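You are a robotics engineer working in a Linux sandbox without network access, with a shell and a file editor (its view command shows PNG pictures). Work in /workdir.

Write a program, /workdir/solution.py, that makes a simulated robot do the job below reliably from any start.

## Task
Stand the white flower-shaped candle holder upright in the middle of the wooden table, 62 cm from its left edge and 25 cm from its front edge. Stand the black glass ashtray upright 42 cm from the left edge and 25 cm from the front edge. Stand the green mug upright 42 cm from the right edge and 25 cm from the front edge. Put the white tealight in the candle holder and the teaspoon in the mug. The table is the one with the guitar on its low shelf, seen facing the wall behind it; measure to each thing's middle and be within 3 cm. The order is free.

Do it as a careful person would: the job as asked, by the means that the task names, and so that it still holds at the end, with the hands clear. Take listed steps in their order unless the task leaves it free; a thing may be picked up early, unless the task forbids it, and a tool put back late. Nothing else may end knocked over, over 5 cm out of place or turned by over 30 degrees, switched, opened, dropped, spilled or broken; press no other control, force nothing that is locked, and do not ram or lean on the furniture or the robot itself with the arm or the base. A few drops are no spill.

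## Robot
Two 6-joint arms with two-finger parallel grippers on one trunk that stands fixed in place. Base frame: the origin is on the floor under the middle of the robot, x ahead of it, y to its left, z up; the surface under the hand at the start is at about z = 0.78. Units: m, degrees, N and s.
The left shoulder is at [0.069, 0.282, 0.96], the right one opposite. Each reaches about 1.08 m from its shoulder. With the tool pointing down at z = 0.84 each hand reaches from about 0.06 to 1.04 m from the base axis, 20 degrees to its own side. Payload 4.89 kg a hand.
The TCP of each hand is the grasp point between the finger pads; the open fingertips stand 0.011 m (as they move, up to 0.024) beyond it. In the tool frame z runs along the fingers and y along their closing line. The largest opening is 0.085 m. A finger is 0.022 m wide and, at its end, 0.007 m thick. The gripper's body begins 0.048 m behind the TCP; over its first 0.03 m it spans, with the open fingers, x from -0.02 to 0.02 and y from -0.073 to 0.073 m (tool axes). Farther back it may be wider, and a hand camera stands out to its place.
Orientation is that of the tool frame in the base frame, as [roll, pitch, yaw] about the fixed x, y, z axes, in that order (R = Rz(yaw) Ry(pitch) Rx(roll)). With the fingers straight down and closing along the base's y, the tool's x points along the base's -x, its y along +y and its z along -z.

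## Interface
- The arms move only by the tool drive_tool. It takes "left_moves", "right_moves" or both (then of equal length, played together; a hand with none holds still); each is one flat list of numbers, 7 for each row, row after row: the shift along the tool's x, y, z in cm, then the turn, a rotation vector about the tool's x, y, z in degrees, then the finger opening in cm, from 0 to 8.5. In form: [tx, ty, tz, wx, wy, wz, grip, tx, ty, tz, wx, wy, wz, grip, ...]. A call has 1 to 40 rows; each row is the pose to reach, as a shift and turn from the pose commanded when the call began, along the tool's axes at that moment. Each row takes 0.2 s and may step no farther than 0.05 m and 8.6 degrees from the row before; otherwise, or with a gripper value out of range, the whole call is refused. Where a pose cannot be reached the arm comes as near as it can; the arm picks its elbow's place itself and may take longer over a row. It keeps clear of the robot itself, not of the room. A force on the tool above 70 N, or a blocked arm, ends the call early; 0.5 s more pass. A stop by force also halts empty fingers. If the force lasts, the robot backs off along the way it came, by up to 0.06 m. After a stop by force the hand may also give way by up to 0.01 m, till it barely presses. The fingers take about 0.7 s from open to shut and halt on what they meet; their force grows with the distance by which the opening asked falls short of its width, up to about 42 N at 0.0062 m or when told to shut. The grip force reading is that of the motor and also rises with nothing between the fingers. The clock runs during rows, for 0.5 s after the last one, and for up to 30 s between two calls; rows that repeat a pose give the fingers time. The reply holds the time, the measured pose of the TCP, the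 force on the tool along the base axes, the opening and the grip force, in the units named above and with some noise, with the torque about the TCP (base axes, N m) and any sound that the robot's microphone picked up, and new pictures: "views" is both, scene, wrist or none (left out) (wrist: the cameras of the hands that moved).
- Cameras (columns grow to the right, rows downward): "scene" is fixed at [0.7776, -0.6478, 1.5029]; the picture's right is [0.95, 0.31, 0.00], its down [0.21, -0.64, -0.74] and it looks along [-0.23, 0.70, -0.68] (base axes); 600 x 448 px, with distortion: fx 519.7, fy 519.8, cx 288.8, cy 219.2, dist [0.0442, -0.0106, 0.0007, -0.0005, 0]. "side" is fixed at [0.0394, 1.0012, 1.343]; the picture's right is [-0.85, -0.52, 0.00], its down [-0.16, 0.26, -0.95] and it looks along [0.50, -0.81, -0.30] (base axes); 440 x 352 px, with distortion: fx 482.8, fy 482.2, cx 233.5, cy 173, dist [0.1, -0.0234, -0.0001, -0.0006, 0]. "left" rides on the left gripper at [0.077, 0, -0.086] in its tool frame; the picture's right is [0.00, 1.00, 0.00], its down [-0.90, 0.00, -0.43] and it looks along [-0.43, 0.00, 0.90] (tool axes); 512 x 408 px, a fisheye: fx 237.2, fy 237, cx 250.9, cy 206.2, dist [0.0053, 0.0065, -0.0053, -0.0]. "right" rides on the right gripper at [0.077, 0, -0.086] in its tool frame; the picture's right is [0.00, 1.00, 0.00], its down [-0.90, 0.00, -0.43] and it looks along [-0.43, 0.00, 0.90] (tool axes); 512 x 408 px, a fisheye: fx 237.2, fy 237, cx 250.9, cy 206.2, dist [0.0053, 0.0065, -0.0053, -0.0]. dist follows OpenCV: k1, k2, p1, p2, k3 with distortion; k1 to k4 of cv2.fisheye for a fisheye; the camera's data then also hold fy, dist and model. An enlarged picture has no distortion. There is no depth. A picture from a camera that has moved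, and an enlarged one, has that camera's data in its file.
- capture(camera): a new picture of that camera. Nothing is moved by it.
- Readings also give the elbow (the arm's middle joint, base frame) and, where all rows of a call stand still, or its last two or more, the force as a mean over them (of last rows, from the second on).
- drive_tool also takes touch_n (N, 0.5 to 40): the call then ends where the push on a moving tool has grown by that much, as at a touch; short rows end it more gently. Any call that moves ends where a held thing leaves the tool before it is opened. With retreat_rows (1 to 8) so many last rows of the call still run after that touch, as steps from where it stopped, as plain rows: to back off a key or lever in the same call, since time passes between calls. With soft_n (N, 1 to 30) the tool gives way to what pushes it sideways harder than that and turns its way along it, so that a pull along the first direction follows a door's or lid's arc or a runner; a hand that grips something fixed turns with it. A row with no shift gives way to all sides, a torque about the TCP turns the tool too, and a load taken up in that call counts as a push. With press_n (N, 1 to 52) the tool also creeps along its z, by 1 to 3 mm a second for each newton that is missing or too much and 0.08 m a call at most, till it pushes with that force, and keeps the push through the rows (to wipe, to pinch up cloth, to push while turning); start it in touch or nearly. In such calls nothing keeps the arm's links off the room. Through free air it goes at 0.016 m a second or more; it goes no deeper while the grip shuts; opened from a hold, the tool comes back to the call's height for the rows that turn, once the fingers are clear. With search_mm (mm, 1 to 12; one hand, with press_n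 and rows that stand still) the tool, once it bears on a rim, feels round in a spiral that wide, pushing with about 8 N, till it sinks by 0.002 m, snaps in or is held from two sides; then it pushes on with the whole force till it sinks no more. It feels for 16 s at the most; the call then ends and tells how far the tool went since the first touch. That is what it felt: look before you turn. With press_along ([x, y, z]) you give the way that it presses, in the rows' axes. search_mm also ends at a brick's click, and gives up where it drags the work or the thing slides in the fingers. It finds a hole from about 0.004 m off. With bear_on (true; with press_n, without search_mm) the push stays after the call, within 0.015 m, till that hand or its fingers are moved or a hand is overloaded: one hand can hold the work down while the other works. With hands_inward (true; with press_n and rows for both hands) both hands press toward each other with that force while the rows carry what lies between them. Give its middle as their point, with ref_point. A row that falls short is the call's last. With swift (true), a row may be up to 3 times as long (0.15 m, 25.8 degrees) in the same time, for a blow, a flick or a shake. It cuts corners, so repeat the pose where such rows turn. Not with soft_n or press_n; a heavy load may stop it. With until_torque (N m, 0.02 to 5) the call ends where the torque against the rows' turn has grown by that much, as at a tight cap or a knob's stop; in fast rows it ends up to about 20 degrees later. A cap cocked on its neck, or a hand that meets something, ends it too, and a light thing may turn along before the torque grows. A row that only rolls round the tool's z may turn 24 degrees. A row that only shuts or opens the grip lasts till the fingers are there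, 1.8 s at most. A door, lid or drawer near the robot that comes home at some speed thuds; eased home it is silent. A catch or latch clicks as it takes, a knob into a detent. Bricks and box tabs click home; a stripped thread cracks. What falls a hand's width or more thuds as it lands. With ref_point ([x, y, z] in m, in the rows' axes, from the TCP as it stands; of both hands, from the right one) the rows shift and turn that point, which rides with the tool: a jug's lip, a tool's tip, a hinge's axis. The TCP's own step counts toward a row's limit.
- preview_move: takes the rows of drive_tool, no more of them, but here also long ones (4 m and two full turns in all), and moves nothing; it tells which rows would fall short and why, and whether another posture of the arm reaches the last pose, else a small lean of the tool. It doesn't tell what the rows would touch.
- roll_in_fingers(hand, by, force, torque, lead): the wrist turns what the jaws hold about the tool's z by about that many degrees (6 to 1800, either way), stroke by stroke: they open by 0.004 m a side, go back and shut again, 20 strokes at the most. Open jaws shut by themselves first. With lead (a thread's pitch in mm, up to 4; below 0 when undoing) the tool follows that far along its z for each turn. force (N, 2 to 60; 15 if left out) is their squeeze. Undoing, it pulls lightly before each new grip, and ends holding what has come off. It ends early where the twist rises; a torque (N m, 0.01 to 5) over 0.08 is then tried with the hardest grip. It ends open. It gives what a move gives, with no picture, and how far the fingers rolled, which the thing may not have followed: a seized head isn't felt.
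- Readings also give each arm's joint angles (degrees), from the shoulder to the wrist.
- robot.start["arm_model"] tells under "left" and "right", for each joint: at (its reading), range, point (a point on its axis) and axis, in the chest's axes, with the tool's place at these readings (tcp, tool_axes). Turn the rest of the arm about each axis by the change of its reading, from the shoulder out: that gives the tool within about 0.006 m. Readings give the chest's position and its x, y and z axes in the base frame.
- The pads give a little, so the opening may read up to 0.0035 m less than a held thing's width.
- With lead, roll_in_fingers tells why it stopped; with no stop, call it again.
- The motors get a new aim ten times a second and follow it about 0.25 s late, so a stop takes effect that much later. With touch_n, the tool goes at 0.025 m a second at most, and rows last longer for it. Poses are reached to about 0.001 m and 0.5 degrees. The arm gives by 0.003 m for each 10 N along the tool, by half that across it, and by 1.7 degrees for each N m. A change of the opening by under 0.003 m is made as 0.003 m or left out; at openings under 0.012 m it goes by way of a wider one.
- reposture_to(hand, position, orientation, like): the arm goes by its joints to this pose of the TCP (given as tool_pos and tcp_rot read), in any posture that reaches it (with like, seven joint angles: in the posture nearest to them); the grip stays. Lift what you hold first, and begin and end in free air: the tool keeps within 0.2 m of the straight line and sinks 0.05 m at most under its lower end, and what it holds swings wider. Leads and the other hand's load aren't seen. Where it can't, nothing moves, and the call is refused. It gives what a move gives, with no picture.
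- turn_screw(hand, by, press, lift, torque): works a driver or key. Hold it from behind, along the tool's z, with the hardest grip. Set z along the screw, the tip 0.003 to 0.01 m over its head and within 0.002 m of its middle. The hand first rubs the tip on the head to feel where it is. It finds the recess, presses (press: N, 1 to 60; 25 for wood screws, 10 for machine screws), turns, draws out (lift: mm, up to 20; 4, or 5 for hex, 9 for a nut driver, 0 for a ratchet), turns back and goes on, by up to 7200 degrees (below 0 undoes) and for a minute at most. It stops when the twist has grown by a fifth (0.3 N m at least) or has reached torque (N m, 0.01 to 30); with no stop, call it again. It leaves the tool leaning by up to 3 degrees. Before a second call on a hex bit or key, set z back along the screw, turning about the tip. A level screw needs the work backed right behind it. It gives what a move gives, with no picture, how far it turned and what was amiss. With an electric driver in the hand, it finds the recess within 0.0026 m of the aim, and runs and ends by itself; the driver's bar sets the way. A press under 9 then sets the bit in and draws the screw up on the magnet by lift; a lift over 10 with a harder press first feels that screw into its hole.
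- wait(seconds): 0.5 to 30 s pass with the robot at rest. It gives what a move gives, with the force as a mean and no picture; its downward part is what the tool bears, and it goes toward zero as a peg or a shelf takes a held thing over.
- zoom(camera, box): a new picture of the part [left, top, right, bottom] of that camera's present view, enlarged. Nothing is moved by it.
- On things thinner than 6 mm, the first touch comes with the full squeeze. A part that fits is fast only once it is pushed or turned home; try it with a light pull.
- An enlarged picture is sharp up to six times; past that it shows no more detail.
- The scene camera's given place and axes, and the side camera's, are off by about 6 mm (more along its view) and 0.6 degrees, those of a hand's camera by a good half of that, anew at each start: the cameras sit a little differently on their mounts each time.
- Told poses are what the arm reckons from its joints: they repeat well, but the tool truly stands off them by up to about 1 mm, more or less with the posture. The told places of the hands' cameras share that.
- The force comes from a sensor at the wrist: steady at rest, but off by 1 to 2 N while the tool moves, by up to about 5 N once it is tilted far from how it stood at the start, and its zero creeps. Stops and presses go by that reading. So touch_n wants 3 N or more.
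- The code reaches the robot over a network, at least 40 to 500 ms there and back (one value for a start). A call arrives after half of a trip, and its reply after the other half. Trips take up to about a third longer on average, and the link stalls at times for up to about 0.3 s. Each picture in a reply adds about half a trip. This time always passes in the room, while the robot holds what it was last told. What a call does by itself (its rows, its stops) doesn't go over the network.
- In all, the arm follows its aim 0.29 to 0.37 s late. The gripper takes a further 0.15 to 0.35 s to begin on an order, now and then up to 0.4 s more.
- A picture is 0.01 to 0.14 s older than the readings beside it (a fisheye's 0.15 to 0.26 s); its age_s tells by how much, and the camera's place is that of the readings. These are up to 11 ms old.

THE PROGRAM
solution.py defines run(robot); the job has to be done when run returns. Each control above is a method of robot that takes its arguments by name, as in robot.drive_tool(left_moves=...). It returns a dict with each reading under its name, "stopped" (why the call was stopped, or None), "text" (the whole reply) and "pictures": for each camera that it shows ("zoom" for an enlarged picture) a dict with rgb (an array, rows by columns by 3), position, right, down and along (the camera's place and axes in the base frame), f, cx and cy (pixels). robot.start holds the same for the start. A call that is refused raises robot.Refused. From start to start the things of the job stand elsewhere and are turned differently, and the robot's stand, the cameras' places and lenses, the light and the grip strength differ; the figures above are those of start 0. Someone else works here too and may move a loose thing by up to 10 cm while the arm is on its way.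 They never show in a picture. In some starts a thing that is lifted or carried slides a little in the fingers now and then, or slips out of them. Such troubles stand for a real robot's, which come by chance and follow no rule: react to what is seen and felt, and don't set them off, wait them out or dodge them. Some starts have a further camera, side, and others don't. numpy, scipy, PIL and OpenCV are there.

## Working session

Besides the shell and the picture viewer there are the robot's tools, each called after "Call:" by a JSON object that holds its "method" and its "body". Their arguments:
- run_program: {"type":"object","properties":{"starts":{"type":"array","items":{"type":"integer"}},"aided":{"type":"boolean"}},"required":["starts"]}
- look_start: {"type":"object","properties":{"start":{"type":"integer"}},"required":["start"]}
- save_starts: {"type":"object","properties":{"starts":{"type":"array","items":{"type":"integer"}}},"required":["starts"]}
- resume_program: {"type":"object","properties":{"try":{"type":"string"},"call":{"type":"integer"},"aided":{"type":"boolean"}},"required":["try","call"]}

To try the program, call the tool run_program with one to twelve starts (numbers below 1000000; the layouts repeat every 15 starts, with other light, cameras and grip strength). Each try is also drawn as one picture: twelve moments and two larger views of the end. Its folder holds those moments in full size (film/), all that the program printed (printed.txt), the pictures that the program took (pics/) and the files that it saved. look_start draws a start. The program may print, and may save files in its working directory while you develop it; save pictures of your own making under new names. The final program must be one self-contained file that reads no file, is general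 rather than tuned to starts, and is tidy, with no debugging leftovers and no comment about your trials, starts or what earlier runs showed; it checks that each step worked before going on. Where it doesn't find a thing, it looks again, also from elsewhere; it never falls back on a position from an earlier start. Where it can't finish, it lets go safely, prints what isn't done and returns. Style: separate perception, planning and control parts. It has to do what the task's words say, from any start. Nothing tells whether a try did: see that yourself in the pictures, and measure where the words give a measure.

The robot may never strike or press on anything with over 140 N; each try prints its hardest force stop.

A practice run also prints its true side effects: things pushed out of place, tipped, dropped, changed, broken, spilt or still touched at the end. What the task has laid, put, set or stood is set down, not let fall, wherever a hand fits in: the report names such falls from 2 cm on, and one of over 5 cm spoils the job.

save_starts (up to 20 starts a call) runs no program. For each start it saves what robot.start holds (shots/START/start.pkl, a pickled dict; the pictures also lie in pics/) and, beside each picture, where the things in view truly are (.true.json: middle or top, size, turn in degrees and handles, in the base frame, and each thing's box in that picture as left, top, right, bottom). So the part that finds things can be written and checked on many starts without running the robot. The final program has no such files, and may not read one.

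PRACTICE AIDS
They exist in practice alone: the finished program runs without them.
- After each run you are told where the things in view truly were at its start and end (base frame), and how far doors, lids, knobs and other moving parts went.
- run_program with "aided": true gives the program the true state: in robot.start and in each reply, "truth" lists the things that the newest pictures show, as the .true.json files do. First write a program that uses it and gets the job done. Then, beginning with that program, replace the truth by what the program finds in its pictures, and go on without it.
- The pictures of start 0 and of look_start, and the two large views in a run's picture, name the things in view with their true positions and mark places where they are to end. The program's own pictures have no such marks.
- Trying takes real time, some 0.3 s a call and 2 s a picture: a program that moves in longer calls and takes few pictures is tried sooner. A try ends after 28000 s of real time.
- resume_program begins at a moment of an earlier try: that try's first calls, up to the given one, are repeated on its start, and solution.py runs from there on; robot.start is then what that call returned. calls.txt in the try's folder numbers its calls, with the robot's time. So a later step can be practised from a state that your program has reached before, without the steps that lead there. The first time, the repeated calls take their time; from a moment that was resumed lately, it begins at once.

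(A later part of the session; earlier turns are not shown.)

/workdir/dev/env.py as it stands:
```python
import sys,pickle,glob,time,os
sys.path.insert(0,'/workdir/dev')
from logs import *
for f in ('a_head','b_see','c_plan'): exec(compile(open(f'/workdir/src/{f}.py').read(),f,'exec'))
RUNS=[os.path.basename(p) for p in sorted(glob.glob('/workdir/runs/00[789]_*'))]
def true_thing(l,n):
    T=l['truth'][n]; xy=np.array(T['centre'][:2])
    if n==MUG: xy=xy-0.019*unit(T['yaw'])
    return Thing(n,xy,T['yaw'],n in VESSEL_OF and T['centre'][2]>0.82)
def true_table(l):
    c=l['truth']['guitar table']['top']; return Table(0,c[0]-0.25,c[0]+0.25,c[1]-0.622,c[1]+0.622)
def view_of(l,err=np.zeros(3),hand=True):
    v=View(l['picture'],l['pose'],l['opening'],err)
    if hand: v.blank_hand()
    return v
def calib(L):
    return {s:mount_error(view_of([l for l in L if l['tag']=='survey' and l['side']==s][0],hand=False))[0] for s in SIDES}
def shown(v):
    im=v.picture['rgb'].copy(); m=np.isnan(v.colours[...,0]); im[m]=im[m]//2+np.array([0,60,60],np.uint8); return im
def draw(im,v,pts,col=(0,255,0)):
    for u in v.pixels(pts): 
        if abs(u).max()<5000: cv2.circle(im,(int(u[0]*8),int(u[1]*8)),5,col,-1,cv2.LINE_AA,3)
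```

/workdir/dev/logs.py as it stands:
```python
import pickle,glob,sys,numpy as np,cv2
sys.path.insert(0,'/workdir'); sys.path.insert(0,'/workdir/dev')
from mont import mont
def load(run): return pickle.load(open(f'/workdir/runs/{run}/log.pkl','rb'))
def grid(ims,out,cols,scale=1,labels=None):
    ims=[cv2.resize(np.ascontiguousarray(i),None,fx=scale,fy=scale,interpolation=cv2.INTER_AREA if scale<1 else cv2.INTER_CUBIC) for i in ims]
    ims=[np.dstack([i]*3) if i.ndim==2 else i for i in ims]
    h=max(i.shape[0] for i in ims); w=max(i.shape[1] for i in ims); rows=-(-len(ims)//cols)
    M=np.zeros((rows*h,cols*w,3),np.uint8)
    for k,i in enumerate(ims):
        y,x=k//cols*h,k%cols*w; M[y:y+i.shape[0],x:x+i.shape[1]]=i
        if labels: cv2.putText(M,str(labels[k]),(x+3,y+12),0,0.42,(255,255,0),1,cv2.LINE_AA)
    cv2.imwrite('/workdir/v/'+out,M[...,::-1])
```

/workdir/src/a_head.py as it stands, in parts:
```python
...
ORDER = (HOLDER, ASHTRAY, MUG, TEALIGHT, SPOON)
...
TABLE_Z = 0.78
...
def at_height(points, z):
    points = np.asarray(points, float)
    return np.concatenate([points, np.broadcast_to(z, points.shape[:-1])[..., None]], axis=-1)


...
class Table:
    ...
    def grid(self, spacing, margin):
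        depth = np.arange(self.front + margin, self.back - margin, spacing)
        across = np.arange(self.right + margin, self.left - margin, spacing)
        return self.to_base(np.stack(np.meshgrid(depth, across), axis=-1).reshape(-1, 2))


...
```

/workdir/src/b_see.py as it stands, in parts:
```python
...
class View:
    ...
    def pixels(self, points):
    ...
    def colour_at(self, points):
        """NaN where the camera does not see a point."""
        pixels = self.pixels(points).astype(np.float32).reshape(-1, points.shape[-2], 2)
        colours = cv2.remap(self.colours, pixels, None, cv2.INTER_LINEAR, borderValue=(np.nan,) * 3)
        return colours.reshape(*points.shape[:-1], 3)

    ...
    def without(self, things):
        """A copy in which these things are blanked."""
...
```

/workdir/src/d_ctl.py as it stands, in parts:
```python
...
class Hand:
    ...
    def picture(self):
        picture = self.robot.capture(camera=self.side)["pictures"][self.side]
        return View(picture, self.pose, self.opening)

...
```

View /workdir/v/s9.png

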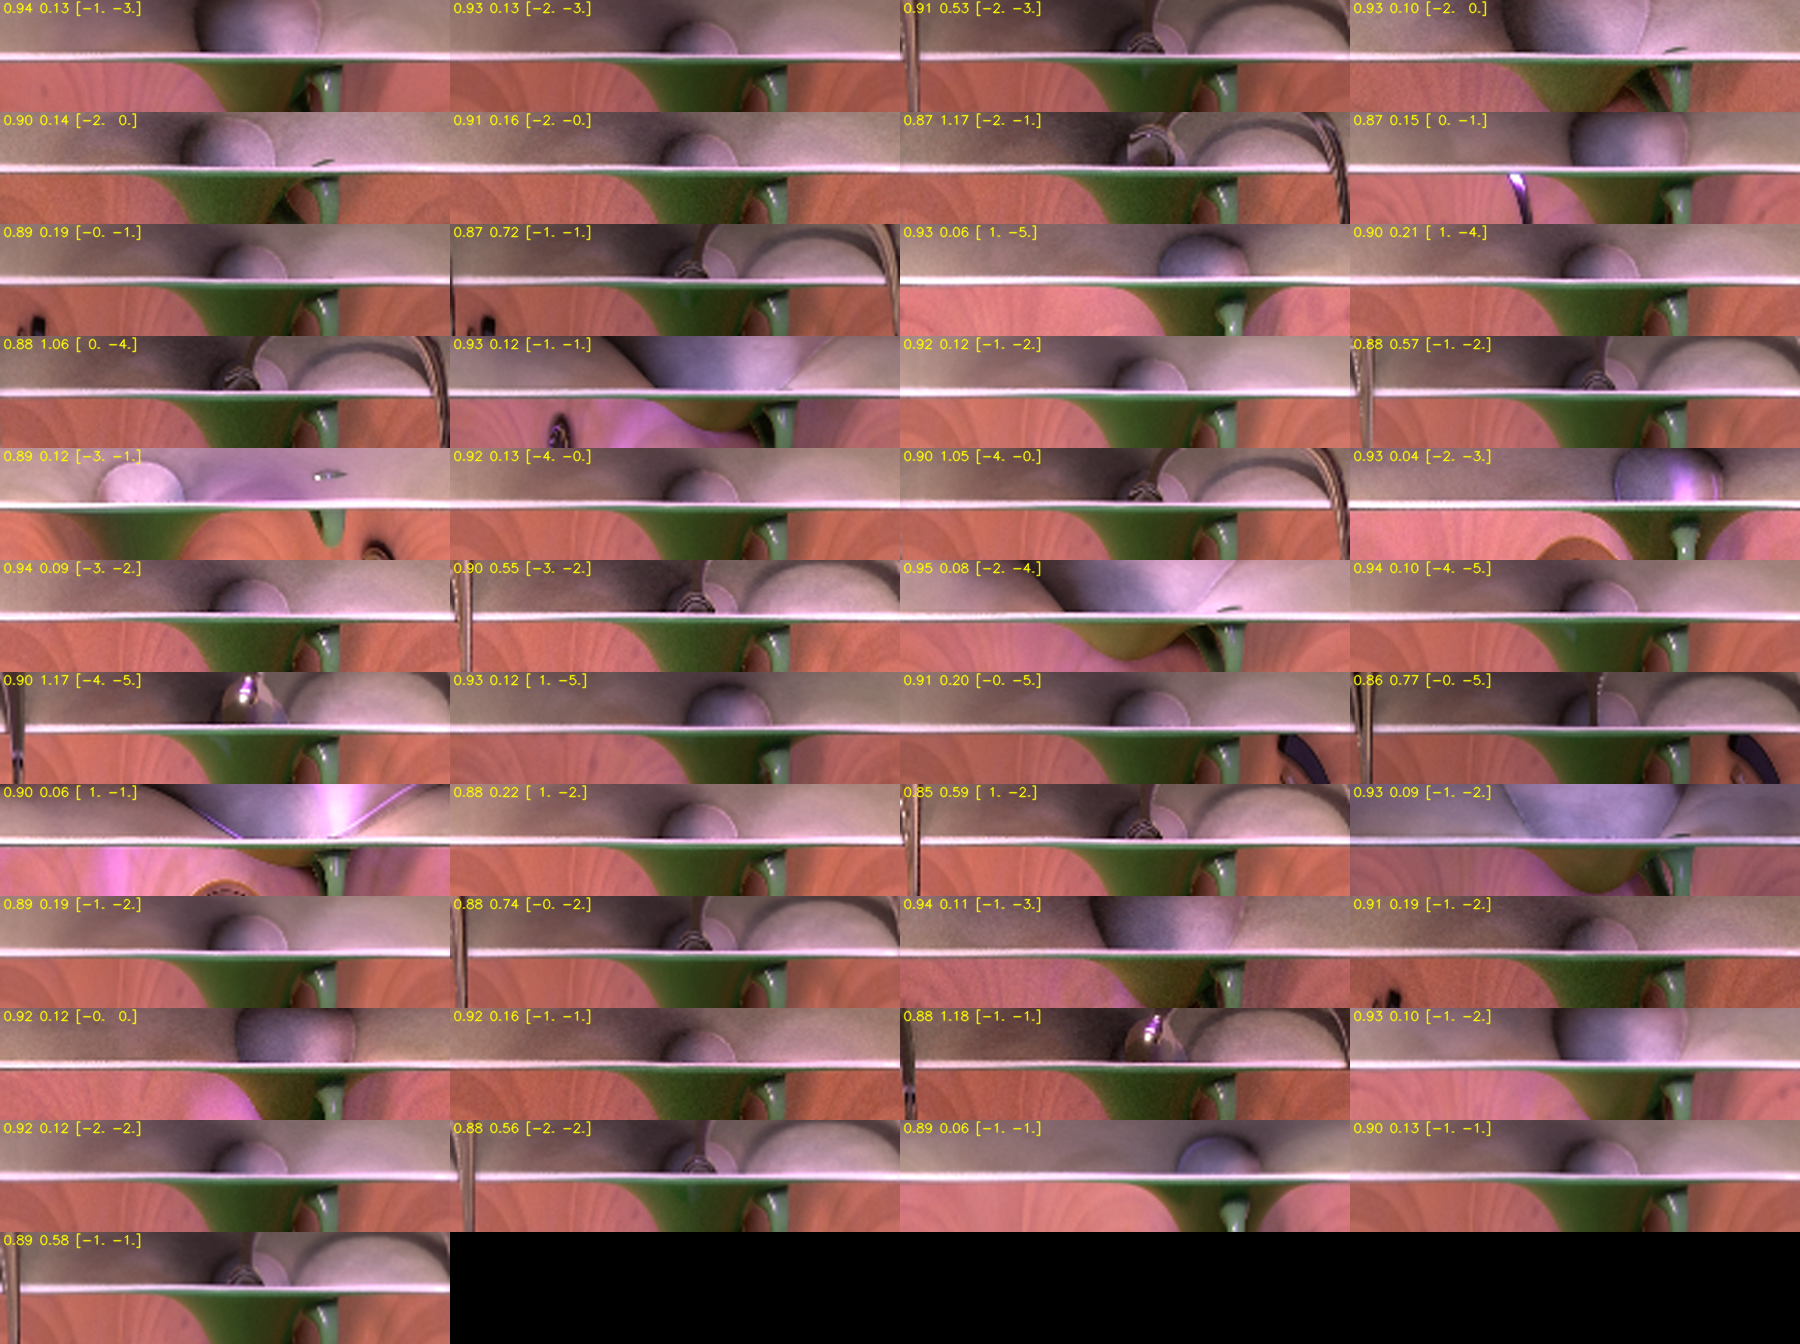

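```bash
cd /workdir && cat > dev/s10.py <<'E'
exec(open('/workdir/dev/env.py').read())
def log_colours(rgb):
    red, green, blue = np.moveaxis(np.log(rgb.astype(np.float32) + 8), -1, 0)
    return np.dstack([green - red, blue - red, green])
def oddities(view):
    v=copy(view); v.colours=view.colours-log_colours(cv2.medianBlur(view.picture['rgb'],41)); return v
def find_clutter(views,table):
    spots=table.grid(0.006,0.015); heights=np.arange(0.005,0.07,0.01)
    points=np.stack([at_height(spots,TABLE_Z+h) for h in heights])
    odd=np.all([oddities(v).colour_at(points)@[0,-1.0,-1.0]+2*np.abs(oddities(v).colour_at(points)[...,0])>0.4 for v in views],axis=0)
    top=np.cumprod(odd,axis=0).sum(0)*0.01
    return spots,top
ims=[];lab=[]
for r in RUNS[:8]:
    L=load(r); C=calib(L); S=[l for l in L if l['tag']=='survey']
    for a,b in [S[:2],S[-2:]]:
        views=[view_of(l,C[l['side']]).without([true_thing(b,n) for n in ORDER]) for l in (a,b)]; tab=true_table(a)
        spots,top=find_clutter(views,tab); n=len(np.arange(tab.front+0.015,tab.back-0.015,0.006))
        H=top.reshape(-1,n).T; px=views[1].pixels(at_height(spots,TABLE_Z).reshape(-1,n,3)).astype(np.float32)
        im=cv2.remap(b['picture']['rgb'],px,None,cv2.INTER_LINEAR).transpose(1,0,2).copy()
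        col=cv2.applyColorMap((H/0.07*255).astype(np.uint8),cv2.COLORMAP_JET)[...,::-1]; im[H>0]=col[H>0]
        ims.append(im); lab.append(r)
grid(ims,'s10.png',3,3,lab)
E
python3 dev/s10.py
```

```text
(no output)
```

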